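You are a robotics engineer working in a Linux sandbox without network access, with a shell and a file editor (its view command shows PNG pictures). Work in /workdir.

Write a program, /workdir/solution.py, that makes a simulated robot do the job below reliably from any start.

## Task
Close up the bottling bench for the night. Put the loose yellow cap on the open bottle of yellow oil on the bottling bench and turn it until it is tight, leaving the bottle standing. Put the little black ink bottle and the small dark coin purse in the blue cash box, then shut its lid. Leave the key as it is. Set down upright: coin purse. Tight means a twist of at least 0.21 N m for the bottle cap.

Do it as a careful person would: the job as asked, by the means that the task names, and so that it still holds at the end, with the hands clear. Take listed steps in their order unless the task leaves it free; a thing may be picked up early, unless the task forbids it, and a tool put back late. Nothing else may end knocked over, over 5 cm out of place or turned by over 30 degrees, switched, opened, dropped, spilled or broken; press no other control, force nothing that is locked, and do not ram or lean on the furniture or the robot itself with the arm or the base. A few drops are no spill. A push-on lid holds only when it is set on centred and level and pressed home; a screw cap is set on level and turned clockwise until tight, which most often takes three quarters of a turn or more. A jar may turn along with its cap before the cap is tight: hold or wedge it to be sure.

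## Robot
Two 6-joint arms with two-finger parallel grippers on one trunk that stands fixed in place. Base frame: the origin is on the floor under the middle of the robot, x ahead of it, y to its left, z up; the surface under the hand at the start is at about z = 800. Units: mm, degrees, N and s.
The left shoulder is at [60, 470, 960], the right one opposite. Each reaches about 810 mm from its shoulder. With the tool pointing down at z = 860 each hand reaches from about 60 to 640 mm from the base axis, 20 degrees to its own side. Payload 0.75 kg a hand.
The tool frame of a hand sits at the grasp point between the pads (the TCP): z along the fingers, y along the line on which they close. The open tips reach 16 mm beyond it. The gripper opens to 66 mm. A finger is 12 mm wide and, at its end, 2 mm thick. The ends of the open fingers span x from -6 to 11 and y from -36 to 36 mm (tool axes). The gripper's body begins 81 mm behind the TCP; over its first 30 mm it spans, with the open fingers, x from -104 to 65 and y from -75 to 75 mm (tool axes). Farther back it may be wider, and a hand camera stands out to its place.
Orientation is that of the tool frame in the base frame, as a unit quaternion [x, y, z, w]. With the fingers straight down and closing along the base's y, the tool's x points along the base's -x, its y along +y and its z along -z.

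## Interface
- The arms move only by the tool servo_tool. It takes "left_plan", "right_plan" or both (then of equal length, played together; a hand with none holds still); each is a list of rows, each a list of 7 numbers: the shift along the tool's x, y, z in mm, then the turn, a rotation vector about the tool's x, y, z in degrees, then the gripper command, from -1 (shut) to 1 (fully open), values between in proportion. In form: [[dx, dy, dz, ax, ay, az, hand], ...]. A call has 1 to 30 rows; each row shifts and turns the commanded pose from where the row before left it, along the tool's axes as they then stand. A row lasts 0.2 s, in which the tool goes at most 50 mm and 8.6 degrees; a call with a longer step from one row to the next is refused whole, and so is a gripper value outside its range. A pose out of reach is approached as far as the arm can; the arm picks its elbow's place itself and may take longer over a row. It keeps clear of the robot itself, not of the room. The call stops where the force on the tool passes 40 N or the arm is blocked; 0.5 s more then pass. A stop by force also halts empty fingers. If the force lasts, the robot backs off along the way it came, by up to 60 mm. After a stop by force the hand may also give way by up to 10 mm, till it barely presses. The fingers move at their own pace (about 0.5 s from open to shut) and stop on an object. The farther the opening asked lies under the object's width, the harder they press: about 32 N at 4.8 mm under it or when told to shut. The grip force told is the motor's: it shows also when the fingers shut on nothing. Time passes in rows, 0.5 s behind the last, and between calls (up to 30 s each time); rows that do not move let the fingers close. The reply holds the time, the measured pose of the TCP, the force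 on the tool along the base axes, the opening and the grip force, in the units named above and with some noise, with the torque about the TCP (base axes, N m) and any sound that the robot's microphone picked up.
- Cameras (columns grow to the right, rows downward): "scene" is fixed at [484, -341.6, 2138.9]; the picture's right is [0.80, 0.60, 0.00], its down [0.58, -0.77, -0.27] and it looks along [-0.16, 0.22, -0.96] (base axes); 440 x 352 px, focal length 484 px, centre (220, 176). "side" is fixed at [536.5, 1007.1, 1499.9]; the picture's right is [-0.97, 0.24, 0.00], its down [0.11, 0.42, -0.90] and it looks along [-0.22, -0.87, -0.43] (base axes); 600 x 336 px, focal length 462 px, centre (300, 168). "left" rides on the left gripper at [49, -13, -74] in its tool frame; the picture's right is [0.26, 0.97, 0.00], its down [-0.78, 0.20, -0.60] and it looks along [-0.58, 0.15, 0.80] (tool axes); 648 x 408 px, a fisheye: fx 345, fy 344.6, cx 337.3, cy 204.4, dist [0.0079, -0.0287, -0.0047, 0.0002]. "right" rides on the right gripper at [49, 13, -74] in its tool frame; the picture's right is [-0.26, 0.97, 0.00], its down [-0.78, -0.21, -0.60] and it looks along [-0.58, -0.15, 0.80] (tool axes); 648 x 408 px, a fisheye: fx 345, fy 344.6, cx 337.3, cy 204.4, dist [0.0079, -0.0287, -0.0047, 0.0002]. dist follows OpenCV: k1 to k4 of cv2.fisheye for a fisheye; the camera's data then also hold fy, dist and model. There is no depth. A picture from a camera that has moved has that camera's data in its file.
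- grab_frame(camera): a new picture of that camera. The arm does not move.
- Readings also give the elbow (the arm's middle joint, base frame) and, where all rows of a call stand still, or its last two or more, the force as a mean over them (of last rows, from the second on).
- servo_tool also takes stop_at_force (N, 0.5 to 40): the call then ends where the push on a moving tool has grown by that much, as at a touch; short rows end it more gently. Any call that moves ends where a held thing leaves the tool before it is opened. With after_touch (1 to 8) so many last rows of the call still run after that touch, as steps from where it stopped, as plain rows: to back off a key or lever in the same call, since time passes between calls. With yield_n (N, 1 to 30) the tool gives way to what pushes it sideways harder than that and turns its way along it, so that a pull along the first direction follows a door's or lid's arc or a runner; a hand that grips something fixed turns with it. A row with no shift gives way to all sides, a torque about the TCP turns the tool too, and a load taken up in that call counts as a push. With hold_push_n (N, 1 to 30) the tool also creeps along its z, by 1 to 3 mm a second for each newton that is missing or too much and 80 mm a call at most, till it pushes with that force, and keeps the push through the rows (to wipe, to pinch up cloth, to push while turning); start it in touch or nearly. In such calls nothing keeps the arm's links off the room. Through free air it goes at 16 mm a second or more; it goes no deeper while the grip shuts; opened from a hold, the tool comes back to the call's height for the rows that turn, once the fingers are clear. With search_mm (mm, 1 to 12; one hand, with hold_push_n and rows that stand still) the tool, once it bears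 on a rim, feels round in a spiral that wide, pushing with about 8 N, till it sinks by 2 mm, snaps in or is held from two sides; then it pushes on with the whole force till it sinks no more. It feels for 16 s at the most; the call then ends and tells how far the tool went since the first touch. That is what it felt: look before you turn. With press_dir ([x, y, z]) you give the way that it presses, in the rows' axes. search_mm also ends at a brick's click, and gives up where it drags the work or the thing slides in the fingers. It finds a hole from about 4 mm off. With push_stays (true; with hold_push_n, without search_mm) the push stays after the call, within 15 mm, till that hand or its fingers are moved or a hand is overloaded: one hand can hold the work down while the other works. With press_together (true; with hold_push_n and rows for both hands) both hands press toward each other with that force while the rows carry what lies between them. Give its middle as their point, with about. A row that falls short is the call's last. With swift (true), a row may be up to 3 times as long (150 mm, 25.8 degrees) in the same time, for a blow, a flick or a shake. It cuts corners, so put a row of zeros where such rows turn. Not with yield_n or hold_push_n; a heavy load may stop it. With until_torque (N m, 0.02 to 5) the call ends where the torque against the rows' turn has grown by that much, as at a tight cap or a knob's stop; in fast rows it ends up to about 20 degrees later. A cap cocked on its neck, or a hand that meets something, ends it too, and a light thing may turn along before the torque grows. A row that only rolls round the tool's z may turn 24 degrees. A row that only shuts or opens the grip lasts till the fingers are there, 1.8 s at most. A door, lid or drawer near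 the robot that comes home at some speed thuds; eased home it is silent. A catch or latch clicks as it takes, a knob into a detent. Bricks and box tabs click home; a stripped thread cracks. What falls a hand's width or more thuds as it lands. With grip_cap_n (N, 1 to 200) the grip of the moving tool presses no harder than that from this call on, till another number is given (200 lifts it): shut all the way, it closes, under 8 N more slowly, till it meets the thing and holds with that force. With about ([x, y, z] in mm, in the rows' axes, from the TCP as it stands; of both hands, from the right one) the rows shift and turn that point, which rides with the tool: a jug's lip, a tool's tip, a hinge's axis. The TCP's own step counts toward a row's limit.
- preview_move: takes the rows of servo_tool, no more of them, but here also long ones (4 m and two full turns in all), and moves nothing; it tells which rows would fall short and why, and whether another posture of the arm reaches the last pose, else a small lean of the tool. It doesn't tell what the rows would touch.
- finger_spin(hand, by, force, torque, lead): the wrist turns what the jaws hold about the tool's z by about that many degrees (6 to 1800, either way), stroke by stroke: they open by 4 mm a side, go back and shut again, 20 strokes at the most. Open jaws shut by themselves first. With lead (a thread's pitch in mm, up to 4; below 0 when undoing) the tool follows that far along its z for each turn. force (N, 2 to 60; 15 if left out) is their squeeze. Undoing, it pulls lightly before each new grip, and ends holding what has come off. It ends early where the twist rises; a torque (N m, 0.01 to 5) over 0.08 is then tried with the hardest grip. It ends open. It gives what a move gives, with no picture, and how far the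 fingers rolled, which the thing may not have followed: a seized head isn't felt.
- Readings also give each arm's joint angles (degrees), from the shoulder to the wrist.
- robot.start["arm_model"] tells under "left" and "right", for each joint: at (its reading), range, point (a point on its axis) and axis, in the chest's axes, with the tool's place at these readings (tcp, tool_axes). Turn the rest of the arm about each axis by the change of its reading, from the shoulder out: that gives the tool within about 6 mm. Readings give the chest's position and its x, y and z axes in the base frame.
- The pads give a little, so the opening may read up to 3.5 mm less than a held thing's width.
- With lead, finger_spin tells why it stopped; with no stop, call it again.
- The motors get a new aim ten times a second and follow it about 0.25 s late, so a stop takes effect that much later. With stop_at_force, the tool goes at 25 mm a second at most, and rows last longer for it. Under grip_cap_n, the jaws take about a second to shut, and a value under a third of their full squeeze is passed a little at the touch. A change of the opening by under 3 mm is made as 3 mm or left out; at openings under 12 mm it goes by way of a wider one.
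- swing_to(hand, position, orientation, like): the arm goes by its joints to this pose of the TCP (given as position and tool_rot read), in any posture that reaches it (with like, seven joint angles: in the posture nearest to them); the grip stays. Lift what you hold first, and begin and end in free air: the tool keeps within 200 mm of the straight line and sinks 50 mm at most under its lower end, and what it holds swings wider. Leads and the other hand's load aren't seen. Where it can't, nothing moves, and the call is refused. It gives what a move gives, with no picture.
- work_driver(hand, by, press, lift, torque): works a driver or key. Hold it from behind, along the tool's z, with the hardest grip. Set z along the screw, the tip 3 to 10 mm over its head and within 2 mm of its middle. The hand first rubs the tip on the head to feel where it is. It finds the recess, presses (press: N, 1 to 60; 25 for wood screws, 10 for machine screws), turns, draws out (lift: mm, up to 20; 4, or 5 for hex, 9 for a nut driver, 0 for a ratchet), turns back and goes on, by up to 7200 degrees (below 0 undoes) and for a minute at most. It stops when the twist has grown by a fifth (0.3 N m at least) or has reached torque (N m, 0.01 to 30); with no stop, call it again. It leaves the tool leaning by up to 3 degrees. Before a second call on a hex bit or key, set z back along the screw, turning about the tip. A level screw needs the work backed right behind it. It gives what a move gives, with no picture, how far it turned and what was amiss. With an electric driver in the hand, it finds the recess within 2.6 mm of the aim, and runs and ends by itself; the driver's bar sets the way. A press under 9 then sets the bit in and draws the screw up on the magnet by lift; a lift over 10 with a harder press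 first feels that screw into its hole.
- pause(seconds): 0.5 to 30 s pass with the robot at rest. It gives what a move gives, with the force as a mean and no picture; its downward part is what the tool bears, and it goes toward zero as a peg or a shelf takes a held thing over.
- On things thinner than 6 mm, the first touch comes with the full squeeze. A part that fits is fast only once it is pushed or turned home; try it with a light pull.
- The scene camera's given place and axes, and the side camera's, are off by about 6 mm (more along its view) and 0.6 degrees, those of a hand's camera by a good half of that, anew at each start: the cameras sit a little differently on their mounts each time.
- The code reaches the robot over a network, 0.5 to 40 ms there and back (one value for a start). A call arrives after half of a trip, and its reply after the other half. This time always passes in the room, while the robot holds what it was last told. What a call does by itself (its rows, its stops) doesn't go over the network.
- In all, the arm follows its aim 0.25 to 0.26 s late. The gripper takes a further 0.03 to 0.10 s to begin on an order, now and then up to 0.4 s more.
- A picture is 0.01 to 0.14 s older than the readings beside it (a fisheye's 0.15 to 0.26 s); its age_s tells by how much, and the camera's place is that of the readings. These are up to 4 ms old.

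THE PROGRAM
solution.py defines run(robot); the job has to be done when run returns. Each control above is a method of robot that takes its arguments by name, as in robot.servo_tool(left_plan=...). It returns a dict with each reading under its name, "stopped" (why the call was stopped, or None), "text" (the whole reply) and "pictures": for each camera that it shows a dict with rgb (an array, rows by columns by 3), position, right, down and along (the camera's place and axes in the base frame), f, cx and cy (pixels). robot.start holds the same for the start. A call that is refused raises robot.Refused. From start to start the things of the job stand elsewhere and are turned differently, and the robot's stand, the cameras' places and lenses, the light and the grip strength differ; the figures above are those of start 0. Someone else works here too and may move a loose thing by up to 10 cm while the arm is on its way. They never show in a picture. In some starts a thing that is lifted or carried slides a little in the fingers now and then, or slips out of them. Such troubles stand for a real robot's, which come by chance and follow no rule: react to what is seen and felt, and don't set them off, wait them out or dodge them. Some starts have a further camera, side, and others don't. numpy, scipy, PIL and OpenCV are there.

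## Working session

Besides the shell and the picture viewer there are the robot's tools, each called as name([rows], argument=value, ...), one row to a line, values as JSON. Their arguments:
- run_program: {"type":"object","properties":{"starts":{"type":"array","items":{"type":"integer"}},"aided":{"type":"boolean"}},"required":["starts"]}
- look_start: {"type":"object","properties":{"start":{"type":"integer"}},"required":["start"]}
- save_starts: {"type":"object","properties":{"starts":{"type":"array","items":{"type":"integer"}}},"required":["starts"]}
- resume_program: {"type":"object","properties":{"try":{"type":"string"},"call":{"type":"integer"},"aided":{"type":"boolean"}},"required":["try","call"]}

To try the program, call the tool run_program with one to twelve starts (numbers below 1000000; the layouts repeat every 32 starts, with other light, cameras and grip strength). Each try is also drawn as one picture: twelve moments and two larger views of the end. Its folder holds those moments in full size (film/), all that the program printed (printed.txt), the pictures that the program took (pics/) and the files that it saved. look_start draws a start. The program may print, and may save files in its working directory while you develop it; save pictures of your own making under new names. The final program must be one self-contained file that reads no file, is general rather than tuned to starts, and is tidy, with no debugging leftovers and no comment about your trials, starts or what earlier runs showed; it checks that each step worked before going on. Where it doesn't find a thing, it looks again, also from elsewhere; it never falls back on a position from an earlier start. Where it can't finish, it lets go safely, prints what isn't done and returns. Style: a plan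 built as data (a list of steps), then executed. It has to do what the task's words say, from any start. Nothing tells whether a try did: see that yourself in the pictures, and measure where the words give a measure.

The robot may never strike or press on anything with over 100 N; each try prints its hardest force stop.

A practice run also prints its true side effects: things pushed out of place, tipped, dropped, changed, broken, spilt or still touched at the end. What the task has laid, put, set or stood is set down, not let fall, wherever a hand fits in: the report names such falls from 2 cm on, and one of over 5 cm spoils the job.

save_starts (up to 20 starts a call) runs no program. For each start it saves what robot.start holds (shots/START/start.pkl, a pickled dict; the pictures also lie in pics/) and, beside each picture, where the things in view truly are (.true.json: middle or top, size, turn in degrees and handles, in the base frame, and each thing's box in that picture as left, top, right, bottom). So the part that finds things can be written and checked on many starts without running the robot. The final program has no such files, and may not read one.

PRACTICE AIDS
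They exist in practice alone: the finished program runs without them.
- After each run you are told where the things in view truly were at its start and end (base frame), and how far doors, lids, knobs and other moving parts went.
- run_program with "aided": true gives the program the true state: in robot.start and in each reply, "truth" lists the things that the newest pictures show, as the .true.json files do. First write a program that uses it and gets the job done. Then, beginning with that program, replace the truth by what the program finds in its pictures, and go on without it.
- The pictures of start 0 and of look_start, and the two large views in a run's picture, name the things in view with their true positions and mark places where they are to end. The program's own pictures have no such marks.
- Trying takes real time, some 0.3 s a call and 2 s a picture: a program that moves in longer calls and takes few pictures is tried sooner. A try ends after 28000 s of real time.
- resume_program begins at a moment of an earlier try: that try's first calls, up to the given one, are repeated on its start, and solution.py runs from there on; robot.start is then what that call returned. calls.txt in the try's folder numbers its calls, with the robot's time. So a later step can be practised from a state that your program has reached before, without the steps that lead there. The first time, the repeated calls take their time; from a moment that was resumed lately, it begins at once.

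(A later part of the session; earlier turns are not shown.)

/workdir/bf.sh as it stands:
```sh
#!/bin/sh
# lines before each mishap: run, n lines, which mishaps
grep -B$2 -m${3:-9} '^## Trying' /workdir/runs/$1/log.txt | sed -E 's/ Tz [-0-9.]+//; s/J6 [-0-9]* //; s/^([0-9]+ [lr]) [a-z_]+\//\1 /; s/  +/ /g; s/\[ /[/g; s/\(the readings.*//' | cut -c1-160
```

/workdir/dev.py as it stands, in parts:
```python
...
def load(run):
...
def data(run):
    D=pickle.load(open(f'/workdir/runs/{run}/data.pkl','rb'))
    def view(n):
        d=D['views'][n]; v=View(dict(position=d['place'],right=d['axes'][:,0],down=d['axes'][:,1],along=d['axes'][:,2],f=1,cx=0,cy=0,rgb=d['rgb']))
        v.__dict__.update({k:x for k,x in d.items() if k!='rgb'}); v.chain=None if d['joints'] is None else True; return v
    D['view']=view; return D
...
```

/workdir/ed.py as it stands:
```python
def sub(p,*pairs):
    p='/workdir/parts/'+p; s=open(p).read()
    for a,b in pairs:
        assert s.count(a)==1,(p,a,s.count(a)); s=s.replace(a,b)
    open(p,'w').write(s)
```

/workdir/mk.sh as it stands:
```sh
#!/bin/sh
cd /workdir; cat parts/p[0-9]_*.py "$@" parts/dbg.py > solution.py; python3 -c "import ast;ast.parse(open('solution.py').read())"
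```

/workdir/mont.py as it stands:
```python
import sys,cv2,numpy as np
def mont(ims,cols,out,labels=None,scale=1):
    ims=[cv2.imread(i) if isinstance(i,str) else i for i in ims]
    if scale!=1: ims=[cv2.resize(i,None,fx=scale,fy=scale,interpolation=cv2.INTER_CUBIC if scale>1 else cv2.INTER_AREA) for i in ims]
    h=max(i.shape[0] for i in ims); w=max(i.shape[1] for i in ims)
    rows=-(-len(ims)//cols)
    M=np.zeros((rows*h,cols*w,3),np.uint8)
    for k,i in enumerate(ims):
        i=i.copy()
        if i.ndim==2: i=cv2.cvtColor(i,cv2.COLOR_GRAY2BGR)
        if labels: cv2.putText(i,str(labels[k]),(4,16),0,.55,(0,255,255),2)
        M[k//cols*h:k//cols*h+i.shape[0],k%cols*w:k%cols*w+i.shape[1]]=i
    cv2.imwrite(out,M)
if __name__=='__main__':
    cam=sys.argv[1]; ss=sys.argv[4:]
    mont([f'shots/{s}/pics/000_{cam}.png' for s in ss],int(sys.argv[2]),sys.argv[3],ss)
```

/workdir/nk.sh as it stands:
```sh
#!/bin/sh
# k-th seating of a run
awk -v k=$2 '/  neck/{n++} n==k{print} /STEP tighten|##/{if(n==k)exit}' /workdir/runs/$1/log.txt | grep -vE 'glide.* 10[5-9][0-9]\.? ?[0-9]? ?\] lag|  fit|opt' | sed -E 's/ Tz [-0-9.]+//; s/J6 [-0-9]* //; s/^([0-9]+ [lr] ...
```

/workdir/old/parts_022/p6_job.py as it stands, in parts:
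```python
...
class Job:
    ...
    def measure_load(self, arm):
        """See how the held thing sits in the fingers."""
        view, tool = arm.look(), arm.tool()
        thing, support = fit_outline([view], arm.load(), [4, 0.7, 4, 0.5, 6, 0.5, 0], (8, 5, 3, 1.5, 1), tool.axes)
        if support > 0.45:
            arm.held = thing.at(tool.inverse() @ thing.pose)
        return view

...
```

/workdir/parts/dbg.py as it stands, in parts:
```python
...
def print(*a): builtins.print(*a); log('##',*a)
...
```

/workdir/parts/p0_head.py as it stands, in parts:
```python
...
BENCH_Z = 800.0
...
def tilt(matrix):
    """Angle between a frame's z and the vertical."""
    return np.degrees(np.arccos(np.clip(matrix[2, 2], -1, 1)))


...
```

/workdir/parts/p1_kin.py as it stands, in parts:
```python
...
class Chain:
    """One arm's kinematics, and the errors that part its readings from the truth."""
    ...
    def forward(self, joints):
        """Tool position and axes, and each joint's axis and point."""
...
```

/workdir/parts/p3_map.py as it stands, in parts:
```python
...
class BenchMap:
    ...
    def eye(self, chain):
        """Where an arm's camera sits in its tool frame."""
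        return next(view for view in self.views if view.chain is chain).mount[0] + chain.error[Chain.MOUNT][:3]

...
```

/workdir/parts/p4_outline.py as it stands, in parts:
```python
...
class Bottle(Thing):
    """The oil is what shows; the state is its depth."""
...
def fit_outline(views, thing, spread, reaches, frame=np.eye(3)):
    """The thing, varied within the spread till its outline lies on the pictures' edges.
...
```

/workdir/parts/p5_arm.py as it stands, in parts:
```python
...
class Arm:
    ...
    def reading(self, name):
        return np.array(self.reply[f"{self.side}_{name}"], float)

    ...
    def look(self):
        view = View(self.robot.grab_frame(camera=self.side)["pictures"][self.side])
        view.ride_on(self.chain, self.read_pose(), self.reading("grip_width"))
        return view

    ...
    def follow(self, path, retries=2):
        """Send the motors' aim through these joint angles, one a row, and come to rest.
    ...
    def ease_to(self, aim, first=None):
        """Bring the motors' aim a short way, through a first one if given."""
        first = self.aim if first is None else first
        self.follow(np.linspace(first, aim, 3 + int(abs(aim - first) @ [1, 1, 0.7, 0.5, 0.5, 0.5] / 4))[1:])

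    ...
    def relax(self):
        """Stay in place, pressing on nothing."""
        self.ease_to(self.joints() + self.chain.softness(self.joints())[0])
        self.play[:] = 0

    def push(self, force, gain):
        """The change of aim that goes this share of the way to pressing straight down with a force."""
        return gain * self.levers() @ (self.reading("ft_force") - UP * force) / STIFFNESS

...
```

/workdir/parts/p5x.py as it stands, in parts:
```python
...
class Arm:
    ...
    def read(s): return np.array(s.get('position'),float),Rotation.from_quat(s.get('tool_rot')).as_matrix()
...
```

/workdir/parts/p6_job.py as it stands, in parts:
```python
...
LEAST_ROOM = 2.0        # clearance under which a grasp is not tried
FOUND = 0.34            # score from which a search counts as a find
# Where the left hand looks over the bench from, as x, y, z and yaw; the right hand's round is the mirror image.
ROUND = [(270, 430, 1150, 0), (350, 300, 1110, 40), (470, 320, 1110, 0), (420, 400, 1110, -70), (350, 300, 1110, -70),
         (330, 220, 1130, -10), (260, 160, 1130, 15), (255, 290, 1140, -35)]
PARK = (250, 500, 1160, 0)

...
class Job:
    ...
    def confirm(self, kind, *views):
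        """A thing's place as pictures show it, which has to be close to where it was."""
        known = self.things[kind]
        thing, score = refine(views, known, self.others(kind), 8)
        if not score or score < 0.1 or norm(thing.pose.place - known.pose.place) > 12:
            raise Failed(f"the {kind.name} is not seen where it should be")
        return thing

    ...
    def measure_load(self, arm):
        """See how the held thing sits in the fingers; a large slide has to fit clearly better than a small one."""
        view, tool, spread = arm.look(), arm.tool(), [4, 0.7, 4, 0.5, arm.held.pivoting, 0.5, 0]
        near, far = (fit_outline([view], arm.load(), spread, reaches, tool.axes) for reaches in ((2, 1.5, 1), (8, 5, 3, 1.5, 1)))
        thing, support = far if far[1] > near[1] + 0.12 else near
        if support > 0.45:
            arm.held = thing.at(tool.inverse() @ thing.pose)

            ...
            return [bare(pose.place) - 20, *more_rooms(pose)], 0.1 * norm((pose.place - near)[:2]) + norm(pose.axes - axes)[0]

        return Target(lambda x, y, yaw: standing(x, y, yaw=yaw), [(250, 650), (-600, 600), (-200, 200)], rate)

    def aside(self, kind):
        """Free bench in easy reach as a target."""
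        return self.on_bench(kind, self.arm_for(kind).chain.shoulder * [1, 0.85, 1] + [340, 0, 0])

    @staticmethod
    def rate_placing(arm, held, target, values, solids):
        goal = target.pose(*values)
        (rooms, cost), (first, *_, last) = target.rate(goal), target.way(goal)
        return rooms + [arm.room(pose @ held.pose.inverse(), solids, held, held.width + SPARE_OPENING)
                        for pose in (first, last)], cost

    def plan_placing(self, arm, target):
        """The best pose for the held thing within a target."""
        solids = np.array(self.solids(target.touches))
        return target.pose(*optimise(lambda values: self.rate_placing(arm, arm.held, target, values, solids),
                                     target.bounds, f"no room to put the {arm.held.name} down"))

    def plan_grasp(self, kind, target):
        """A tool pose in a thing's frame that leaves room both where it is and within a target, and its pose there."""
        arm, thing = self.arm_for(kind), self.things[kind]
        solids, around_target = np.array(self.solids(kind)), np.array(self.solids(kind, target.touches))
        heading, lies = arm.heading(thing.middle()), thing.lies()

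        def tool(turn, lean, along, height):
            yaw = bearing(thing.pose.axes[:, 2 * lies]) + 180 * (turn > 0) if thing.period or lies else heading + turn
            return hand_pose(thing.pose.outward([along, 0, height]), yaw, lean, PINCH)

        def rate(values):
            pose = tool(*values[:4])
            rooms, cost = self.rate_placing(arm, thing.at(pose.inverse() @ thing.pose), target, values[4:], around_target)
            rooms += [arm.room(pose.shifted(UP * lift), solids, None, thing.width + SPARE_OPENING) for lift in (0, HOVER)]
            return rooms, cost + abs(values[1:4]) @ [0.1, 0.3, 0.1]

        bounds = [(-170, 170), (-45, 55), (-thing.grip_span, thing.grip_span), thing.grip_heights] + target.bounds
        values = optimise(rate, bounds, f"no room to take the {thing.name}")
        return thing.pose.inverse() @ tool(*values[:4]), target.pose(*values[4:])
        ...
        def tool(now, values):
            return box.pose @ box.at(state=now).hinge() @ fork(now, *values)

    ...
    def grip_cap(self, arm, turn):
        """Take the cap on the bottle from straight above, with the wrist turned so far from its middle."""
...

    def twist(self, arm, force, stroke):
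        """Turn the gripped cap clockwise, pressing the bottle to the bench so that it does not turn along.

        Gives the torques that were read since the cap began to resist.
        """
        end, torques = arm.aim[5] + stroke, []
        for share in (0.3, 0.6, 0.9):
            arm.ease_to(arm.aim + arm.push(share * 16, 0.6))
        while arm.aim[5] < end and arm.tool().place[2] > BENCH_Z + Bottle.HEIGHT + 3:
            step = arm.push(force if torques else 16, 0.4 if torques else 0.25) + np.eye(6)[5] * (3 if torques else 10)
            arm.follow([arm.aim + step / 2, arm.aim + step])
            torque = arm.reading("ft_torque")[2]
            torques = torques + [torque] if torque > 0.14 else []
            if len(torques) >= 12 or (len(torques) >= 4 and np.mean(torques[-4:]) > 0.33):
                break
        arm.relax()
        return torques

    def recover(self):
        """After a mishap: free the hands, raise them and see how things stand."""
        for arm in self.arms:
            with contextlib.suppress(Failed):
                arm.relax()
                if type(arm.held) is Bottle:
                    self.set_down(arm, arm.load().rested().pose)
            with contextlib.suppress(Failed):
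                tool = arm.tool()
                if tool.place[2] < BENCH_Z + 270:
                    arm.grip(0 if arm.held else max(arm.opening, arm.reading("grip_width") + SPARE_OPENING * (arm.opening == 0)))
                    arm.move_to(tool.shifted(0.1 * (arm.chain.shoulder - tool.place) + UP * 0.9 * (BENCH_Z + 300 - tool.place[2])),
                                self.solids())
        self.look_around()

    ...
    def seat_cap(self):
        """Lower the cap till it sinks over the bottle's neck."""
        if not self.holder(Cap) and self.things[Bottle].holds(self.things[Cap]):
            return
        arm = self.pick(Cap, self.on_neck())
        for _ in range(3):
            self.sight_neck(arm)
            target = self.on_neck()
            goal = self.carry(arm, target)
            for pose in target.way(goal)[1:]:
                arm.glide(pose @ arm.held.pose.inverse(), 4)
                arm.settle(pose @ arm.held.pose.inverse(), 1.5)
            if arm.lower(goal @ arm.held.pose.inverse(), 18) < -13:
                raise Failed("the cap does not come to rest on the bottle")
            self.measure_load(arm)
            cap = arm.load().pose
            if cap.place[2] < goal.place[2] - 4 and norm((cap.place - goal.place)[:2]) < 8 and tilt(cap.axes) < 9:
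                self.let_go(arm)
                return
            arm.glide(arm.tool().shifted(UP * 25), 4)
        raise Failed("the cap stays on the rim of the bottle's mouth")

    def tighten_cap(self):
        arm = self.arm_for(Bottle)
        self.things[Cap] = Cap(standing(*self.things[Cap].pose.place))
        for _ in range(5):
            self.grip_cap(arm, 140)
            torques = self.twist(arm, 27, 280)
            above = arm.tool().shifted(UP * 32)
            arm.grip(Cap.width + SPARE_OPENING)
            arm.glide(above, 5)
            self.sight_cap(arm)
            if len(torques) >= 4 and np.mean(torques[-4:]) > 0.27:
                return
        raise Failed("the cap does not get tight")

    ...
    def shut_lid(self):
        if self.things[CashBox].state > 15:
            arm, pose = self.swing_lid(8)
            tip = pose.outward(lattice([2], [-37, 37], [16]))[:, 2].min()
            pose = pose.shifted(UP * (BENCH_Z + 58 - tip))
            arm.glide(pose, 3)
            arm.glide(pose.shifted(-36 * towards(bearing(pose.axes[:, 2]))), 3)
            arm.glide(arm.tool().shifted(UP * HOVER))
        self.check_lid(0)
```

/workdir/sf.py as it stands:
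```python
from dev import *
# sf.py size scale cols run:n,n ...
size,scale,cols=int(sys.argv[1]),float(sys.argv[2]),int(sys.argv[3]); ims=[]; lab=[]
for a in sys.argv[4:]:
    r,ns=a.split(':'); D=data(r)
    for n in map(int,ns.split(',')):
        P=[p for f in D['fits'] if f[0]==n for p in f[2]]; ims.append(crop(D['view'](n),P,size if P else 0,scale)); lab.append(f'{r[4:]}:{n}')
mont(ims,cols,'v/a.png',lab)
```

```bash
cd /workdir && grep -E 'fit [0-9]+ confirm/refine (coin|ink)' -A1 runs/026_start{70,71,93,94}/log.txt -h | grep -v '^--' | paste - - | sed -E 's/ +/ /g; s/confirm\/refine//; s/tilt.*sup/sup/; s/refine [a-z ]+\[.*\] 0.0/score/' ; python3 sf.py 400 0.8 3 026_start70:34,52 026_start71:90
```

```text
 fit 29  ink bottle [548.6 178.3 800. ] d [0.8 0.1 0. ] yaw 0 sup 1.0	 score 0.26
 fit 30  ink bottle [549.5 178.9 800. ] d [1.7 0.7 0. ] yaw 0 sup 1.0	 score 0.25
 fit 33  ink bottle [435.9 -39.3 804. ] d [ 3. -1.3 0. ] yaw 95 sup 1.0	 score 1.16
 fit 34  coin purse [371.8 118.1 800. ] d [ 1. -0.4 0. ] yaw 7 sup 0.61	 score 0.09
 fit 52  coin purse [371.5 118.4 800. ] d [0.6 0.2 0. ] yaw 7 sup 0.59	 score 0.09
 fit 70  coin purse [371.2 118.4 800. ] d [0.4 0.3 0. ] yaw 7 sup 0.65	 score 0.2
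 fit 71  coin purse [370.8 118.5 800. ] d [0. 0.4 0. ] yaw 7 sup 0.71	 score 0.24
 fit 74  coin purse [417.4 21.2 804. ] d [ 2.6 -1.3 0. ] yaw 154 sup 0.73	 score 1.18
 fit 86  ink bottle [499.4 230.4 800. ] d [-0.1 -0.8 0. ] yaw 0 sup 0.95	 score 0.59
 fit 87  ink bottle [501. 232. 800.] d [1.5 0.7 0. ] yaw 0 sup 0.92	 score 0.62
 fit 90  ink bottle [466.6 5.5 804. ] d [ 1.7 -7.5 0. ] yaw -25 sup 0.23	 score 0.08
 fit 108  coin purse [365.8 261.6 800. ] d [-0. -0.5 0. ] yaw 135 sup 0.89	 score 0.31
 fit 109  coin purse [367.2 263.1 800. ] d [1.4 1. 0. ] yaw 135 sup 0.76	 score 0.24
 fit 112  coin purse [408.4 19.8 804. ] d [ 2.8 -8.3 0. ] yaw -117 sup 0.89	 score 1.41
 fit 64  ink bottle [504.9 278.4 800. ] d [ 2.2 -0.1 0. ] yaw 0 sup 0.85	 score 0.61
 fit 65  ink bottle [504.6 278.5 800. ] d [2. 0. 0.] yaw 0 sup 0.86	 score 0.55
 fit 68  ink bottle [428.8 -26.8 804. ] d [ 2.1 -4.1 0. ] yaw -101 sup 1.0	 score 0.97
 fit 69  coin purse [339.4 249.7 800. ] d [ 0.4 -0.6 0. ] yaw 141 sup 0.82	 score 0.26
 fit 70  coin purse [340. 250.8 800. ] d [1. 0.5 0. ] yaw 141 sup 0.88	 score 0.25
 fit 73  coin purse [430.3 77. 804. ] d [-1.2 -0.7 0. ] yaw -22 sup 0.57	 score 0.75
 fit 29  coin purse [305.8 94.2 800. ] d [ 5.8 -1.2 0. ] yaw -8 sup 0.87	 score 0.51
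 fit 30  coin purse [298.3 93.4 800. ] d [-1.6 -2. 0. ] yaw -5 sup 0.67	 score 0.35
 fit 33  coin purse [401.2 398.9 800. ] d [ 1.2 -0.3 0. ] yaw 9 sup 0.96	 score 0.54
 fit 37  ink bottle [451.6 179.1 800. ] d [ 1. -4.3 0. ] yaw 0 sup 0.98	 score 0.63
 fit 38  ink bottle [450.4 181.9 800. ] d [-0.2 -1.5 0. ] yaw 0 sup 0.63	 score 0.33
 fit 41  ink bottle [400. -90.9 804. ] d [5.5 0.4 0. ] yaw 69 sup 0.94	 score 0.64
 fit 42  coin purse [397. 398.9 800. ] d [-4.2 0. 0. ] yaw 10 sup 0.87	 score 0.51
 fit 43  coin purse [397. 397.7 800. ] d [-4.2 -1.2 0. ] yaw 10 sup 0.85	 score 0.47
 fit 46  coin purse [316. -60.7 804. ] d [1.6 0.9 0. ] yaw -34 sup 0.84	 score 1.33
```

View /workdir/v/a.png

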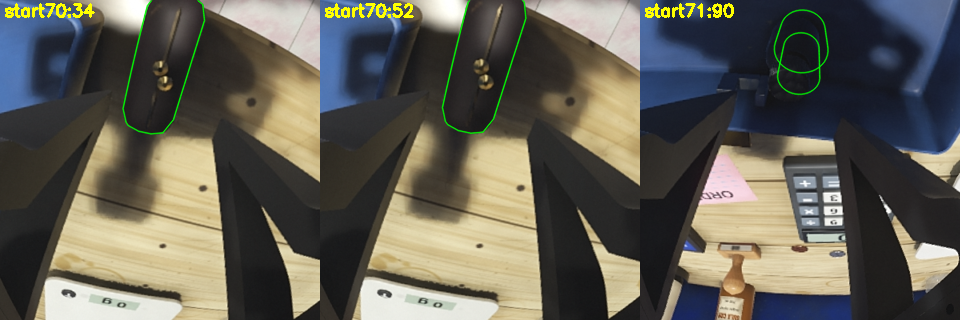

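```bash
cd /workdir && cat > t31.py <<'EOF'
from dev import *
for run in [d.split('/')[-1] for d in sorted(glob.glob('runs/'+sys.argv[1]+'*'))]:
    try: D=pickle.load(open(f'runs/{run}/data.pkl','rb'))
    except Exception as e: continue
    ch={s:Chain(D['start'],s) for s in('right','left')}; out=[]; free=[]; last=None; S=[]
    for side,where,aim,j,held,F,T in D['joints']:
        c=ch[side]; p,R,ax,pts=c.forward(j); lever=np.cross(ax[1],pts[4]-pts[1]); b=lever@F/lever[2]
        if 'twist' in where:
            if 'twist' not in last: S.append([])
            S[-1].append((T[2],-T@R[:,2],aim[5]-j[5],b))
        elif 'sweep' in where and side=='right': free.append(-T@R[:,2])
        last=where
    print(run,'free',np.percentile(free,[5,25,75,95]))
    for s in S:
        s=np.array(s)[-14:]; print('  Tz',np.int32(s[:,0]*100),'\n  T6',np.int32(s[:,1]*100),' press',np.int32(s[-7:,3]))
    del D
EOF
python3 t31.py 026
```

```text
026_start70 free [-0.08 -0.04  0.03  0.07]
  Tz [ 5  7  9  6  9  7  7  8  5  8  8  5  9 -2] 
  T6 [ 5  7  8  5  8  6  7  7  5  7  8  4  9 -2]  press [14 15 17 16 16 15  3]
  Tz [ 9  9  7  9  7 21 19 21 24 33 36 35 28  1] 
  T6 [ 8  8  6  9  6 21 18 21 23 32 36 35 29  0]  press [24 27 26 26 24 27  6]
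026_start71 free [-0.08 -0.05  0.05  0.09]
  Tz [ 9  8 10  5  9  7  7  6  8  9  3  8 10 -5] 
  T6 [ 9  8 10  4  8  6  7  5  8  9  3  8  9 -5]  press [14 15 15 15 16 16  3]
  Tz [ 5  6 10  9 10  8  9 12 27 28 22 26 32 -5] 
  T6 [ 4  5  9  8  9  7  8 11 27 28 20 25 32 -5]  press [16 16 21 27 27 28  5]
  Tz [ 2  1  5 20 31 37 -5] 
  T6 [ 1  0  5 19 31 37 -5]  press [ 3  7 14 17 24 26  6]
  Tz [ 3 -2  8 25 18 31 30 28 31 35 37 30 -6] 
  T6 [ 3 -1  7 25 17 30 30 27 30 35 37 29 -6]  press [27 24 26 26 27 25  5]
026_start93 free [-0.08 -0.04  0.03  0.08]
  Tz [9 9 9 5 5 9 5 2 6 3 2 6 8 1] 
  T6 [10  6  6  6  5  8  5  4  4  5  0  6 11  0]  press [13 17 14 17 14 15  5]
  Tz [-2  8  9  6  5  7 13 27 28 28 27 27 31 -9] 
  T6 [ 0  5  6  4  4  7 11 25 30 26 28 29 30 -8]  press [17 21 25 25 27 28  2]
  Tz [-1 -3 -3 23 22 28 32 32 28 30  0] 
  T6 [-2 -5 -5 21 23 28 30 31 29 32 -1]  press [20 24 24 25 27 25  0]
026_start94 free [-0.06 -0.03  0.05  0.07]
  Tz [ 3  7  6  9  9  6  6 10 11  9  4  9  6  0] 
  T6 [ 2  6  5  8  8  5  6  9 10  9  4  8  6  0]  press [16 16 14 14 16 14  0]
  Tz [ 9  5  5 12 21 25 17 28 32 33 32 35 34 -4] 
  T6 [ 8  5  5 12 21 25 16 28 32 32 32 35 33 -3]  press [24 25 27 27 28 27  2]
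```

```bash
cd /workdir && cat > e1.py <<'EOF'
from ed import sub
s=open('parts/p6_job.py').read()
a=s.index('    def twist('); b=s.index('    def recover(')
s=s[:a]+'''    @staticmethod
    def twist(arm):
        """Turn the gripped cap clockwise by one stroke; gives the greatest torque that was read for a while.

        The bottle is pressed to the bench so that it does not turn along. With the joints' friction on top of
        that, the reading may touch the force limit; the press is then built up again.
        """
        end, torques = arm.aim[5] + STROKE, [0.0]
        for force in (5, 10, 14):
            arm.ease_to(arm.aim + arm.push(force, 0.6))
        for _ in range(50):
            force, gain, turn = (27, 0.4, 3) if torques[-1] > RESISTS else (16, 0.25, 10)
            step = arm.push(force, gain) + np.eye(6)[5] * turn
            with contextlib.suppress(Failed):
                arm.follow([arm.aim + step / 2, arm.aim + step], retries=0)
                torques.append(arm.reading("ft_torque")[2])
            greatest = np.convolve(torques, np.ones(4) / 4).max()
            if (greatest > TIGHT + 0.035 or min(torques[-12:]) > RESISTS or arm.aim[5] > end
                    or arm.tool().place[2] < BENCH_Z + Bottle.HEIGHT):
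                break
        arm.relax()
        return greatest

'''+s[b:]
open('parts/p6_job.py','w').write(s)
sub('p6_job.py',
('''            self.grip_cap(arm, 140)
            torques = self.twist(arm, 27, 280)
''','''            self.grip_cap(arm, STROKE / 2)
            torque = self.twist(arm)
'''),
('if len(torques) >= 4 and np.mean(torques[-4:]) > 0.27:','if torque > TIGHT:'),
('''FOUND = 0.34            # score from which a search counts as a find
''','''FOUND = 0.34            # score from which a search counts as a find
STROKE = 280.0          # how far the wrist turns the cap with one grip
RESISTS = 0.14          # torque reading from which the cap is near its seat
TIGHT = 0.285           # torque reading of a tight cap: 0.21 as asked, the wrist's friction and a margin
'''),
('score < 0.1 or','score < 0.06 or'))
EOF
python3 e1.py && ./mk.sh
```

```text
(no output)
```

run_program(starts=[66,67,73,74], aided=true)

```text
start 66: the program ran to its end; ended at 765 s after 495 calls; force stops 0; side effects: none; picture: runs/027_start66/film.png
truly, at the start (base frame, mm): oil bottle middle [287.0, -323.0, 912.0], turned -159.0 degrees; coin purse middle [400.0, 275.0, 832.0], turned -99.0 degrees; cash box top [371.0, -20.0, 804.0], turned -80.0 degrees; ink bottle middle [450.0, 180.0, 824.0], turned -90.0 degrees; cash box lid middle [456.0, -5.0, 945.0], turned to 76.0 degrees (shut 0.0, open 105.0); cash box key middle [285.0, -40.0, 830.0], turned to 90.0 degrees (shut 0.0, open 90.0); cash box middle [371.0, -20.0, 829.0], turned -80.0 degrees; lid middle [450.0, 180.0, 845.0], turned -90.0 degrees; bottle cap middle [370.0, -350.0, 807.0], turned -90.0 degrees; plus key middle [541.0, -56.0, 817.0], slid to -0.0 (shut 0.0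, open 2.0); clear key middle [542.0, 16.0, 817.0], slid to -0.0 (shut 0.0, open 2.0); 0 key middle [541.0, -8.0, 817.0], slid to -0.0 (shut 0.0, open 2.0); equals key middle [541.0, -32.0, 817.0], slid to -0.0 (shut 0.0, open 2.0); index card middle [570.0, -180.0, 800.0], turned -81.0 degrees; minus key middle [565.0, -56.0, 817.0], slid to -0.0 (shut 0.0, open 2.0); 1 key middle [565.0, 16.0, 817.0], slid to -0.0 (shut 0.0, open 2.0)
truly, at the end (base frame, mm): oil bottle middle [280.0, -313.0, 912.0], turned 171.0 degrees; coin purse middle [337.0, 32.0, 836.0], turned -177.0 degrees; cash box top [371.0, -20.0, 804.0], turned -80.0 degrees; ink bottle middle [376.0, -61.0, 828.0], turned 35.0 degrees; cash box lid middle [370.0, -20.0, 877.0], turned to -0.0 degrees (shut 0.0, open 105.0); bottle cap middle [280.0, -313.0, 1020.0], turned 108.0 degrees; bottle cap middle [590.0, 370.0, 1020.0], turned 30.0 degrees; empty bottle middle [590.0, 370.0, 912.0], turned 30.0 degrees
truly, parts that move: cash box lid turns from 0 (shut) to 105 (open) degrees: 76 at the start, -0 to 76 on the way, -0 at the end; cash box key turns from 0 (shut) to 90 (open) degrees: 90 at the start, 90 to 90 on the way, 90 at the end; plus key slides from 0 (shut) to 2 (open) mm: -0 at the start, -0 to -0 on the way, -0 at the end; clear key slides from 0 (shut) to 2 (open) mm: -0 at the start, -0 to -0 on the way, -0 at the end; 0 key slides from 0 (shut) to 2 (open) mm: -0 at the start, -0 to -0 on the way, -0 at the end; equals key slides from 0 (shut) to 2 (open) mm: -0 at the start, -0 to -0 on the way, -0 at the end; minus key slides from 0 (shut) to 2 (open) mm: -0 at the start, -0 to -0 on the way, -0 at the end; 1 key slides from 0 (shut) to 2 (open) mm: -0 at the start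, -0 to -0 on the way, -0 at the end
The bench is closed up.

start 67: the program ran to its end; ended at 752 s after 469 calls; force stops 0; side effects: none; picture: runs/027_start67/film.png
truly, at the start (base frame, mm): oil bottle middle [362.0, -218.0, 912.0], turned -14.0 degrees; coin purse middle [337.0, 247.0, 832.0], turned -158.0 degrees; cash box top [418.0, -45.0, 804.0], turned -8.0 degrees; ink bottle middle [500.0, 180.0, 824.0], turned -90.0 degrees; cash box lid middle [429.0, 41.0, 945.0], turned to 76.0 degrees (shut 0.0, open 105.0); cash box key middle [410.0, -133.0, 830.0], turned to 90.0 degrees (shut 0.0, open 90.0); cash box middle [418.0, -45.0, 829.0], turned -8.0 degrees; bottle cap middle [420.0, -350.0, 807.0], turned -90.0 degrees; bottle cap middle [640.0, 370.0, 1020.0], turned 30.0 degrees; empty bottle middle [640.0, 370.0, 912.0], turned 30.0 degrees; plus key middle [592.0, -56.0, 817.0], slid to -0.0 (shut 0.0, open 2.0)
truly, at the end (base frame, mm): oil bottle middle [362.0, -221.0, 912.0], turned -24.0 degrees; cash box top [413.0, -44.0, 804.0], turned -9.0 degrees; ink bottle middle [417.0, -48.0, 828.0], turned -65.0 degrees; cash box lid middle [413.0, -46.0, 877.0], turned to -0.0 degrees (shut 0.0, open 105.0); bottle cap middle [362.0, -221.0, 1020.0], turned 153.0 degrees; bottle cap middle [640.0, 370.0, 1020.0], turned 30.0 degrees
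truly, parts that move: cash box lid turns from 0 (shut) to 105 (open) degrees: 76 at the start, -0 to 105 on the way, -0 at the end; cash box key turns from 0 (shut) to 90 (open) degrees: 90 at the start, 90 to 90 on the way, 90 at the end; plus key slides from 0 (shut) to 2 (open) mm: -0 at the start, -0 to -0 on the way, -0 at the end; ink pad lid turns from 0 (shut) to 150 (open) degrees: -0 at the start, -0 to -0 on the way, -0 at the end; minus key slides from 0 (shut) to 2 (open) mm: -0 at the start, -0 to -0 on the way, -0 at the end; equals key slides from 0 (shut) to 2 (open) mm: -0 at the start, -0 to -0 on the way, -0 at the end; times key slides from 0 (shut) to 2 (open) mm: -0 at the start, -0 to -0 on the way, -0 at the end; kitchen scale tare button slides from 0 (shut) to 2 (open) mm: -0 at the start, -0 to -0 on the way, -0 at the end
Trying to shut the lid: something holds the left hand back.
The bench is closed up.

start 73: the program ran to its end; ended at 700 s after 443 calls; force stops 0; side effects: none; picture: runs/027_start73/film.png
truly, at the start (base frame, mm): oil bottle middle [380.0, -243.0, 912.0], turned -117.0 degrees; coin purse middle [488.0, 334.0, 832.0], turned -44.0 degrees; cash box top [489.0, 81.0, 804.0], turned 81.0 degrees; ink bottle middle [550.0, 280.0, 824.0], turned -90.0 degrees; cash box lid middle [404.0, 95.0, 945.0], turned to 76.0 degrees (shut 0.0, open 105.0); cash box middle [489.0, 81.0, 829.0], turned 81.0 degrees; bottle cap middle [470.0, -250.0, 807.0], turned -90.0 degrees; cash box key middle [577.0, 71.0, 830.0], turned to 90.0 degrees (shut 0.0, open 90.0); lid middle [550.0, 280.0, 845.0], turned -90.0 degrees
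truly, at the end (base frame, mm): oil bottle middle [385.0, -242.0, 912.0], turned -138.0 degrees; coin purse middle [502.0, 135.0, 836.0], turned 32.0 degrees; cash box top [489.0, 81.0, 804.0], turned 81.0 degrees; ink bottle middle [476.0, 70.0, 828.0], turned 69.0 degrees; cash box lid middle [491.0, 80.0, 877.0], turned to -0.0 degrees (shut 0.0, open 105.0); bottle cap middle [385.0, -242.0, 1020.0], turned 140.0 degrees
truly, parts that move: cash box lid turns from 0 (shut) to 105 (open) degrees: 76 at the start, -0 to 105 on the way, -0 at the end; cash box key turns from 0 (shut) to 90 (open) degrees: 90 at the start, 90 to 90 on the way, 90 at the end; kitchen scale tare button slides from 0 (shut) to 2 (open) mm: -0 at the start, -0 to -0 on the way, -0 at the end; clear key slides from 0 (shut) to 2 (open) mm: -0 at the start, -0 to -0 on the way, -0 at the end; 1 key slides from 0 (shut) to 2 (open) mm: -0 at the start, -0 to -0 on the way, -0 at the end; 0 key slides from 0 (shut) to 2 (open) mm: -0 at the start, -0 to -0 on the way, -0 at the end; 4 key slides from 0 (shut) to 2 (open) mm: -0 at the start, -0 to -0 on the way, -0 at the end; ink pad lid turns from 0 (shut) to 150 (open) degrees: -0 at the start, -0 to -0 on the way, -0 at the end
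The bench is closed up.

start 74: the program ran to its end; ended at 673 s after 420 calls; force stops 0; side effects: none; picture: runs/027_start74/film.png
truly, at the start (base frame, mm): oil bottle middle [492.0, -329.0, 912.0], turned 77.0 degrees; coin purse middle [351.0, 323.0, 832.0], turned -96.0 degrees; cash box top [401.0, -12.0, 804.0], turned -127.0 degrees; ink bottle middle [500.0, 230.0, 824.0], turned -90.0 degrees; cash box lid middle [470.0, -65.0, 945.0], turned to 76.0 degrees (shut 0.0, open 105.0); cash box key middle [328.0, 39.0, 830.0], turned to 90.0 degrees (shut 0.0, open 90.0); cash box middle [401.0, -12.0, 829.0], turned -127.0 degrees; bottle cap middle [420.0, -300.0, 807.0], turned -90.0 degrees; lid middle [500.0, 230.0, 845.0], turned -90.0 degrees; clear key middle [592.0, 66.0, 817.0], slid to -0.0 (shut 0.0, open 2.0); 0 key middle [592.0, 42.0, 817.0], slid to -0.0 (shut 0.0, open 2.0); equals key middle [592.0, 18.0, 817.0], slid to -0.0 (shut 0.0, open 2.0)
truly, at the end (base frame, mm): oil bottle middle [492.0, -328.0, 912.0], turned 65.0 degrees; coin purse middle [415.0, 44.0, 836.0], turned -30.0 degrees; cash box top [401.0, -13.0, 804.0], turned -127.0 degrees; ink bottle middle [355.0, -34.0, 828.0], turned 152.0 degrees; cash box lid middle [400.0, -12.0, 877.0], turned to -0.0 degrees (shut 0.0, open 105.0); bottle cap middle [492.0, -328.0, 1020.0], turned 32.0 degrees; bottle cap middle [640.0, 420.0, 1020.0], turned 30.0 degrees
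truly, parts that move: cash box lid turns from 0 (shut) to 105 (open) degrees: 76 at the start, -0 to 76 on the way, -0 at the end; cash box key turns from 0 (shut) to 90 (open) degrees: 90 at the start, 90 to 90 on the way, 90 at the end; clear key slides from 0 (shut) to 2 (open) mm: -0 at the start, -0 to -0 on the way, -0 at the end; 0 key slides from 0 (shut) to 2 (open) mm: -0 at the start, -0 to -0 on the way, -0 at the end; equals key slides from 0 (shut) to 2 (open) mm: -0 at the start, -0 to -0 on the way, -0 at the end; ink pad lid turns from 0 (shut) to 150 (open) degrees: -0 at the start, -0 to -0 on the way, -0 at the end; kitchen scale tare button slides from 0 (shut) to 2 (open) mm: -0 at the start, -0 to -0 on the way, -0 at the end; 1 key slides from 0 (shut) to 2 (open) mm: -0 at the start, -0 to -0 on the way, -0 at the end
The bench is closed up.
```

```bash
cd /workdir && ./bf.sh 027_start67 18; grep -E 'opt take the lid' runs/027_start67/log.txt | sed -E 's/ +/ /g'; grep -h heard runs/02[67]*/log.txt | sed -E 's/lag.* w [0-9.]+//' | cut -c1-150; for d in runs/02[67]*; do echo $d $(grep -c '  neck' $d/log.txt) $(grep -oE 'purse\[[^]]*\]' $d/log.txt | tail -1); done
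```

```text
402 l swing_lid [303.7 -75.4 938.3] lag [-2 1 -11] F [-4 19 0] w 66.1 lid[20.7]
403 l swing_lid [303.4 -78.3 933.2] lag [-2 1 -11] F [-5 21 0] w 66.1 lid[18.5]
404 l swing_lid [303.2 -82.3 927.7] lag [-2 1 -10] F [-4 22 0] w 66.1 lid[16.0]
405 l swing_lid [303.1 -85.4 920.5] lag [-2 1 -11] F [-5 23 0] w 66.1 lid[13.3]
406 l swing_lid [302.5 -87.8 915.7] lag [-1 1 -11] F [-4 23 0] w 66.1 lid[11.1]
407 l swing_lid [302.4 -89.8 908.9] lag [-1 1 -12] F [-4 23 1] w 66.1 lid[8.6]
408 l swing_lid [302. -91.3 903.5] lag [-1 2 -11] F [-4 23 0] w 66.1 lid[6.4]
409 l glide [301.9 -91.4 901.8] lag [-1 2 -11] F [-4 14 2] w 66.1 lid[5.8]
410 l glide [302. -90.9 898.4] lag [-1 3 -12] F [-4 22 2] w 66.1 lid[4.6]
411 l glide [302.1 -91.5 896. ] lag [-1 3 -13] F [-4 22 1] w 66.1 lid[3.8]
412 l glide [302. -91.6 896.3] lag [2 3 -13] F [-2 11 0] w 66.1 cash box[418 -45 829 -7 0]
413 l glide [297.9 -91.8 896.2] lag [4 2 -19] F [2 -5 -2] w 66.1 lid[3.2]
414 l glide [294.1 -91.3 895.8] lag [4 2 -23] F [4 -27 -3] w 65.7 lid[2.5] cash box[418 -44 829 -8 0]
415 l glide [293.6 -89.8 895.8] lag [7 2 -25] F [6 -24 -5] w 65.7 coin purse[359 -12 836 -49 0] ink[421 -48 828 -64 0]
416 l glide [291.2 -88.4 895.8] lag [10 4 -26] F [8 -25 -5] w 65.7 coin purse[359 -11 836 -49 0] lid[2.3] cash box[417 -44 829 -8 0]
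417 l glide [288.2 -87.7 896. ] lag [12 6 -27] F [8 -22 -6] w 65.7 coin purse[358 -11 836 -49 0] ink[419 -48 828 -64 0] cash box[416 -43 829 -8 0]
418 l glide [283.8 -87.8 897. ] lag [13 7 -26] F [6 -20 -6] w 65.7 coin purse[357 -11 836 -49 0] ink[418 -48 828 -65 0] lid[2.1] cash box[415 -44 829 -8 0]
419 l glide [268.4 -92.3 896.1] lag [2 3 -27] F [2 0 -5] w 66.1 coin purse[355 -11 836 -49 0] ink[417 -48 828 -65 0] lid[-0.0] cash box[413 -44 829 -9 0] heard:
## Trying to shut the lid: something holds the left hand back.
 opt take the lid [ 1.79 -0.04 -86.39 89.64 97.04 28.1 26.7 ] [16. 70. 27. 16. 66. 27. 16. 62. 27. 15. 58. 27. 78. 28. 22.]
 opt take the lid [ 1.43 -0.39 -138.45 5.2 4.44 28.08 29.02] [15. 27. 22. 15. 27. 22. 15. 22. 15. 22. 32. 26. 30.]
458 r shut_lid/glide [ 364.2 -140.9  900.3]  coin purse[419 22 836 154 0] lid[-0.0] heard: thud
732 l shut_lid/glide [499.3  87.3 903.8]  lid[-0.0] heard: thud
598 r shut_lid/glide [355.  -76.8 901.5]  lid[-0.0] heard: thud
482 l shut_lid/glide [ 231.3 -128.8  898.3]  lid[-0.0] heard: thud
474 r shut_lid/glide [ 313.2 -137.8  897.6]  lid[-0.0] heard: thud
419 l shut_lid/glide [268.4 -92.3 896.1]  coin purse[355 -11 836 -49 0] ink[417 -48 828 -65 0] lid[-0.0] cash box[413 -44 829 -9 0] heard: thud
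422 l shut_lid/glide [580.4 198.5 897.6]  lid[-0.0] heard: thud
399 r shut_lid/glide [274.1 -48.1 899.6]  lid[-0.0] heard: thud
runs/026_start70 1 purse[419 22 836 154 0]
runs/026_start71 1 purse[408 19 836 62 0]
runs/026_start93 1 purse[429 78 836 -21 0]
runs/026_start94 1 purse[313 -61 836 146 0]
runs/027_start66 2 purse[337 32 836 -177 0]
runs/027_start67 1 purse[355 -11 836 -49 0]
runs/027_start73 1 purse[502 135 836 32 0]
runs/027_start74 1 purse[415 44 836 -30 0]
```

```bash
cd /workdir && ./nk.sh 027_start66 1 44 | cut -c1-120
```

```text
 neck 19 [283.35 -322.47 1020. ] d [-2.1 -1.2 0. ] 6.69 cam [1.02 3.03 145.69]
 held [1.94 0.05 11.27] [21.72 -0.23 -53.02]
67 r sweep [276.5 -335.5 1084.7] lag [1 -1 0] F [10 2 7] cap[281 -328 1076 149 20]
 held [1.58 0.34 11.01] [28.43 -0.24 -49.75]
78 r glide [274.9 -334.6 1047. ] lag [0 0 3] F [2 -1 7] cap[279 -326 1039 150 25]
79 r glide [276.3 -334.4 1043.8] lag [0 0 3] F [-3 -2 1] cap[280 -326 1036 150 25]
80 r glide [276.4 -334.1 1041. ] lag [1 0 4] F [1 -3 7] cap[280 -326 1033 150 25]
81 r glide [277.9 -332.7 1039.4] lag [0 -1 3] F [-3 -4 4] oil[287 -322 912 -159 1] cap[281 -325 1032 150 26]
82 r glide [279.5 -331.7 1037.1] lag [-2 -2 0] F [-10 -4 -4] oil[286 -322 912 -159 1] cap[283 -324 1029 150 25]
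83 r settle [281.1 -330. 1040.6] lag [-2 -1 1] F [-9 -3 -5] oil[287 -321 912 -159 1] cap[285 -322 1033 150 25]
84 r glide [281.8 -330.3 1039.5] lag [-1 -2 1] F [-8 -1 -6] oil[287 -322 912 -159 1] cap[285 -323 1031 150 21]
85 r glide [283. -328.4 1040. ] lag [-1 -1 2] F [-9 -2 -7] oil[287 -321 912 -159 1] cap[286 -321 1032 150 18]
86 r glide [284.2 -328.4 1038.9] lag [-1 -1 2] F [-9 -2 -7] cap[287 -321 1030 150 14]
87 r glide [284.1 -329.6 1037.1] lag [-1 -2 1] F [-10 -3 -6] oil[287 -322 912 -159 0] cap[286 -323 1028 150 12]
88 r glide [286.1 -327.2 1037.3] lag [-1 -1 1] F [-10 -2 -7] oil[287 -322 912 -159 1] cap[288 -321 1028 150 9]
89 r lower [283.8 -328.8 1035. ] lag [1 0 -1] F [12 2 6] oil[286 -321 912 -156 0] cap[286 -322 1026 150 9]
90 r lower [284.8 -329.7 1034.9] lag [3 0 -1] F [11 3 4] oil[286 -321 912 -156 1] cap[286 -323 1026 149 9]
91 r lower [283.7 -328.8 1034.4] lag [3 0 1] F [11 2 8] oil[286 -321 912 -156 0] cap[286 -322 1025 150 10]
92 r lower [283.9 -328.6 1034.3] lag [3 1 5] F [11 0 13] cap[286 -322 1025 149 10]
93 r lower [283.8 -328.7 1034. ] lag [2 1 12] F [1 -1 14] cap[286 -322 1025 149 9]
94 r relax [284. -330. 1034.4] lag [0 -1 1] F [-3 3 -3] oil[286 -322 912 -156 1] cap[286 -323 1025 149 9]
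 held [3.53 0.51 9.15] [16.96 -0.54 -54.73]
96 r glide [283.4 -329.7 1037. ] lag [-1 -1 -1] F [-6 -1 -8] oil[285 -318 913 -152 1] cap[285 -323 1028 149 9]
97 r glide [284.4 -329.1 1041.9] lag [-1 0 -1] F [-5 1 -8] oil[284 -315 912 -152 0] cap[286 -322 1033 149 9]
98 r glide [284.6 -330. 1042. ] lag [0 -1 -5] F [0 3 -8] oil[284 -316 912 -152 0] cap[286 -323 1033 149 9]
99 r glide [284. -330.1 1047.3] lag [0 -1 -7] F [2 2 -10] cap[286 -323 1038 149 9]
103 r sweep [272.9 -353.5 1081.2] lag [2 0 -6] F [2 -1 -9] cap[275 -349 1071 150 9]
```

```bash
cd /workdir && cat > e1.py <<'EOF'
from ed import sub
sub('p6_job.py',
('''        view, tool, spread = arm.look(), arm.tool(), [4, 0.7, 4, 0.5, arm.held.pivoting, 0.5, 0]
        near, far = (fit_outline([view], arm.load(), spread, reaches, tool.axes) for reaches in ((2, 1.5, 1), (8, 5, 3, 1.5, 1)))
''','''        view, tool = arm.look(), arm.tool()
        near, far = (fit_outline([view], arm.load(), [4, 0.7, 4, 0.5, pivot, 0.5, 0], reaches, tool.axes)
                     for pivot, reaches in ((0.5, (2, 1.5, 1)), (arm.held.pivoting, (8, 5, 3, 1.5, 1))))
'''),
('tilt(cap.axes) < 9','tilt(cap.axes) < 12'),
('BENCH_Z + 58 - tip','BENCH_Z + 60 - tip'))
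EOF
python3 e1.py && ./mk.sh
```

```text
(no output)
```

run_program(starts=[75,76,77,78], aided=true)

```text
start 75: the program ran to its end; ended at 648 s after 403 calls; force stops 0; side effects: none; picture: runs/028_start75/film.png
truly, at the start (base frame, mm): oil bottle middle [355.0, -116.0, 912.0], turned -26.0 degrees; coin purse middle [335.0, 268.0, 832.0], turned 25.0 degrees; cash box top [405.0, 53.0, 804.0], turned -172.0 degrees; ink bottle middle [500.0, 280.0, 824.0], turned -90.0 degrees; cash box lid middle [417.0, -33.0, 945.0], turned to 76.0 degrees (shut 0.0, open 105.0); cash box key middle [388.0, 140.0, 830.0], turned to 90.0 degrees (shut 0.0, open 90.0); cash box middle [405.0, 53.0, 829.0], turned -172.0 degrees; bottle cap middle [420.0, -250.0, 807.0], turned -90.0 degrees; lid middle [500.0, 280.0, 845.0], turned -90.0 degrees
truly, at the end (base frame, mm): oil bottle middle [353.0, -116.0, 912.0], turned -42.0 degrees; coin purse middle [342.0, 67.0, 836.0], turned -70.0 degrees; cash box top [405.0, 53.0, 804.0], turned -172.0 degrees; ink bottle middle [445.0, 80.0, 828.0], turned -169.0 degrees; cash box lid middle [405.0, 54.0, 877.0], turned to -0.0 degrees (shut 0.0, open 105.0); bottle cap middle [640.0, 470.0, 1020.0], turned 30.0 degrees; bottle cap middle [353.0, -116.0, 1020.0], turned 144.0 degrees
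truly, parts that move: cash box lid turns from 0 (shut) to 105 (open) degrees: 76 at the start, -0 to 76 on the way, -0 at the end; cash box key turns from 0 (shut) to 90 (open) degrees: 90 at the start, 90 to 90 on the way, 90 at the end; ink pad lid turns from 0 (shut) to 150 (open) degrees: -0 at the start, -0 to -0 on the way, -0 at the end; kitchen scale tare button slides from 0 (shut) to 2 (open) mm: -0 at the start, -0 to -0 on the way, -0 at the end; clear key slides from 0 (shut) to 2 (open) mm: -0 at the start, -0 to -0 on the way, -0 at the end; 0 key slides from 0 (shut) to 2 (open) mm: -0 at the start, -0 to -0 on the way, -0 at the end; 1 key slides from 0 (shut) to 2 (open) mm: -0 at the start, -0 to -0 on the way, -0 at the end; equals key slides from 0 (shut) to 2 (open) mm: -0 at the start, -0 to -0 on the way, -0 at the end
The bench is closed up.

start 76: the program ran to its end; ended at 735 s after 448 calls; force stops 0; side effects: none; picture: runs/028_start76/film.png
truly, at the start (base frame, mm): oil bottle middle [457.0, -222.0, 912.0], turned 32.0 degrees; coin purse middle [381.0, 195.0, 832.0], turned 63.0 degrees; cash box top [421.0, -17.0, 804.0], turned 85.0 degrees; ink bottle middle [500.0, 180.0, 824.0], turned -90.0 degrees; cash box lid middle [335.0, -9.0, 945.0], turned to 76.0 degrees (shut 0.0, open 105.0); lid middle [500.0, 180.0, 845.0], turned -90.0 degrees; cash box middle [420.0, -17.0, 829.0], turned 85.0 degrees; bottle cap middle [420.0, -350.0, 807.0], turned -90.0 degrees; cash box key middle [510.0, -21.0, 830.0], turned to 90.0 degrees (shut 0.0, open 90.0); plus key middle [591.0, -56.0, 817.0], slid to -0.0 (shut 0.0, open 2.0); equals key middle [591.0, -32.0, 817.0], slid to -0.0 (shut 0.0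, open 2.0)
truly, at the end (base frame, mm): oil bottle middle [455.0, -226.0, 912.0], turned 9.0 degrees; coin purse middle [414.0, 39.0, 836.0], turned -52.0 degrees; cash box top [421.0, -17.0, 804.0], turned 85.0 degrees; ink bottle middle [429.0, -35.0, 828.0], turned -8.0 degrees; cash box lid middle [422.0, -17.0, 877.0], turned to -0.0 degrees (shut 0.0, open 105.0); bottle cap middle [455.0, -226.0, 1020.0], turned 132.0 degrees; bottle cap middle [640.0, 370.0, 1020.0], turned 30.0 degrees
truly, parts that move: cash box lid turns from 0 (shut) to 105 (open) degrees: 76 at the start, -0 to 105 on the way, -0 at the end; cash box key turns from 0 (shut) to 90 (open) degrees: 90 at the start, 90 to 90 on the way, 90 at the end; plus key slides from 0 (shut) to 2 (open) mm: -0 at the start, -0 to -0 on the way, -0 at the end; equals key slides from 0 (shut) to 2 (open) mm: -0 at the start, -0 to -0 on the way, -0 at the end; ink pad lid turns from 0 (shut) to 150 (open) degrees: -0 at the start, -0 to -0 on the way, -0 at the end; minus key slides from 0 (shut) to 2 (open) mm: -0 at the start, -0 to -0 on the way, -0 at the end; kitchen scale tare button slides from 0 (shut) to 2 (open) mm: -0 at the start, -0 to -0 on the way, -0 at the end; clear key slides from 0 (shut) to 2 (open) mm: -0 at the start, -0 to -0 on the way, -0 at the end
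The bench is closed up.

start 77: the program ran to its end; ended at 614 s after 395 calls; force stops 0; side effects: none; picture: runs/028_start77/film.png
truly, at the start (base frame, mm): oil bottle middle [393.0, -180.0, 912.0], turned 118.0 degrees; coin purse middle [378.0, 303.0, 832.0], turned 56.0 degrees; cash box top [431.0, 69.0, 804.0], turned -179.0 degrees; ink bottle middle [500.0, 280.0, 824.0], turned -90.0 degrees; cash box lid middle [433.0, -18.0, 945.0], turned to 76.0 degrees (shut 0.0, open 105.0); cash box key middle [425.0, 157.0, 830.0], turned to 90.0 degrees (shut 0.0, open 90.0); cash box middle [431.0, 68.0, 829.0], turned -179.0 degrees; bottle cap middle [420.0, -250.0, 807.0], turned -90.0 degrees; lid middle [500.0, 280.0, 845.0], turned -90.0 degrees
truly, at the end (base frame, mm): oil bottle middle [399.0, -175.0, 912.0], turned 114.0 degrees; coin purse middle [377.0, 89.0, 836.0], turned 84.0 degrees; cash box top [431.0, 69.0, 804.0], turned -178.0 degrees; ink bottle middle [477.0, 93.0, 828.0], turned -4.0 degrees; cash box lid middle [431.0, 70.0, 877.0], turned to -0.0 degrees (shut 0.0, open 105.0); bottle cap middle [399.0, -175.0, 1020.0], turned 156.0 degrees; bottle cap middle [640.0, 470.0, 1020.0], turned 30.0 degrees
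truly, parts that move: cash box lid turns from 0 (shut) to 105 (open) degrees: 76 at the start, -0 to 76 on the way, -0 at the end; cash box key turns from 0 (shut) to 90 (open) degrees: 90 at the start, 90 to 90 on the way, 90 at the end; ink pad lid turns from 0 (shut) to 150 (open) degrees: -0 at the start, -0 to -0 on the way, -0 at the end; kitchen scale tare button slides from 0 (shut) to 2 (open) mm: -0 at the start, -0 to -0 on the way, -0 at the end; clear key slides from 0 (shut) to 2 (open) mm: -0 at the start, -0 to -0 on the way, -0 at the end; 0 key slides from 0 (shut) to 2 (open) mm: -0 at the start, -0 to -0 on the way, -0 at the end; 1 key slides from 0 (shut) to 2 (open) mm: -0 at the start, -0 to -0 on the way, -0 at the end; equals key slides from 0 (shut) to 2 (open) mm: -0 at the start, -0 to -0 on the way, -0 at the end
The bench is closed up.

start 78: the program ran to its end; ended at 633 s after 409 calls; force stops 0; side effects: none; picture: runs/028_start78/film.png
truly, at the start (base frame, mm): oil bottle middle [378.0, -183.0, 912.0], turned -94.0 degrees; coin purse middle [307.0, 230.0, 832.0], turned -96.0 degrees; cash box top [416.0, 22.0, 804.0], turned 172.0 degrees; ink bottle middle [500.0, 230.0, 824.0], turned -90.0 degrees; cash box lid middle [405.0, -64.0, 945.0], turned to 76.0 degrees (shut 0.0, open 105.0); cash box key middle [424.0, 110.0, 830.0], turned to 90.0 degrees (shut 0.0, open 90.0); cash box middle [416.0, 21.0, 829.0], turned 172.0 degrees; lid middle [500.0, 230.0, 845.0], turned -90.0 degrees; bottle cap middle [420.0, -300.0, 807.0], turned -90.0 degrees
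truly, at the end (base frame, mm): oil bottle middle [375.0, -181.0, 912.0], turned -108.0 degrees; coin purse middle [364.0, 54.0, 836.0], turned -87.0 degrees; cash box top [416.0, 22.0, 804.0], turned 173.0 degrees; ink bottle middle [462.0, 34.0, 828.0], turned -7.0 degrees; cash box lid middle [416.0, 23.0, 877.0], turned to -0.0 degrees (shut 0.0, open 105.0); bottle cap middle [375.0, -181.0, 1020.0], turned 148.0 degrees; bottle cap middle [640.0, 420.0, 1020.0], turned 30.0 degrees
truly, parts that move: cash box lid turns from 0 (shut) to 105 (open) degrees: 76 at the start, -0 to 76 on the way, -0 at the end; cash box key turns from 0 (shut) to 90 (open) degrees: 90 at the start, 90 to 90 on the way, 90 at the end; ink pad lid turns from 0 (shut) to 150 (open) degrees: -0 at the start, -0 to -0 on the way, -0 at the end; kitchen scale tare button slides from 0 (shut) to 2 (open) mm: -0 at the start, -0 to -0 on the way, -0 at the end; clear key slides from 0 (shut) to 2 (open) mm: -0 at the start, -0 to -0 on the way, -0 at the end; 1 key slides from 0 (shut) to 2 (open) mm: -0 at the start, -0 to -0 on the way, -0 at the end; 0 key slides from 0 (shut) to 2 (open) mm: -0 at the start, -0 to -0 on the way, -0 at the end; 4 key slides from 0 (shut) to 2 (open) mm: -0 at the start, -0 to -0 on the way, -0 at the end
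The bench is closed up.
```

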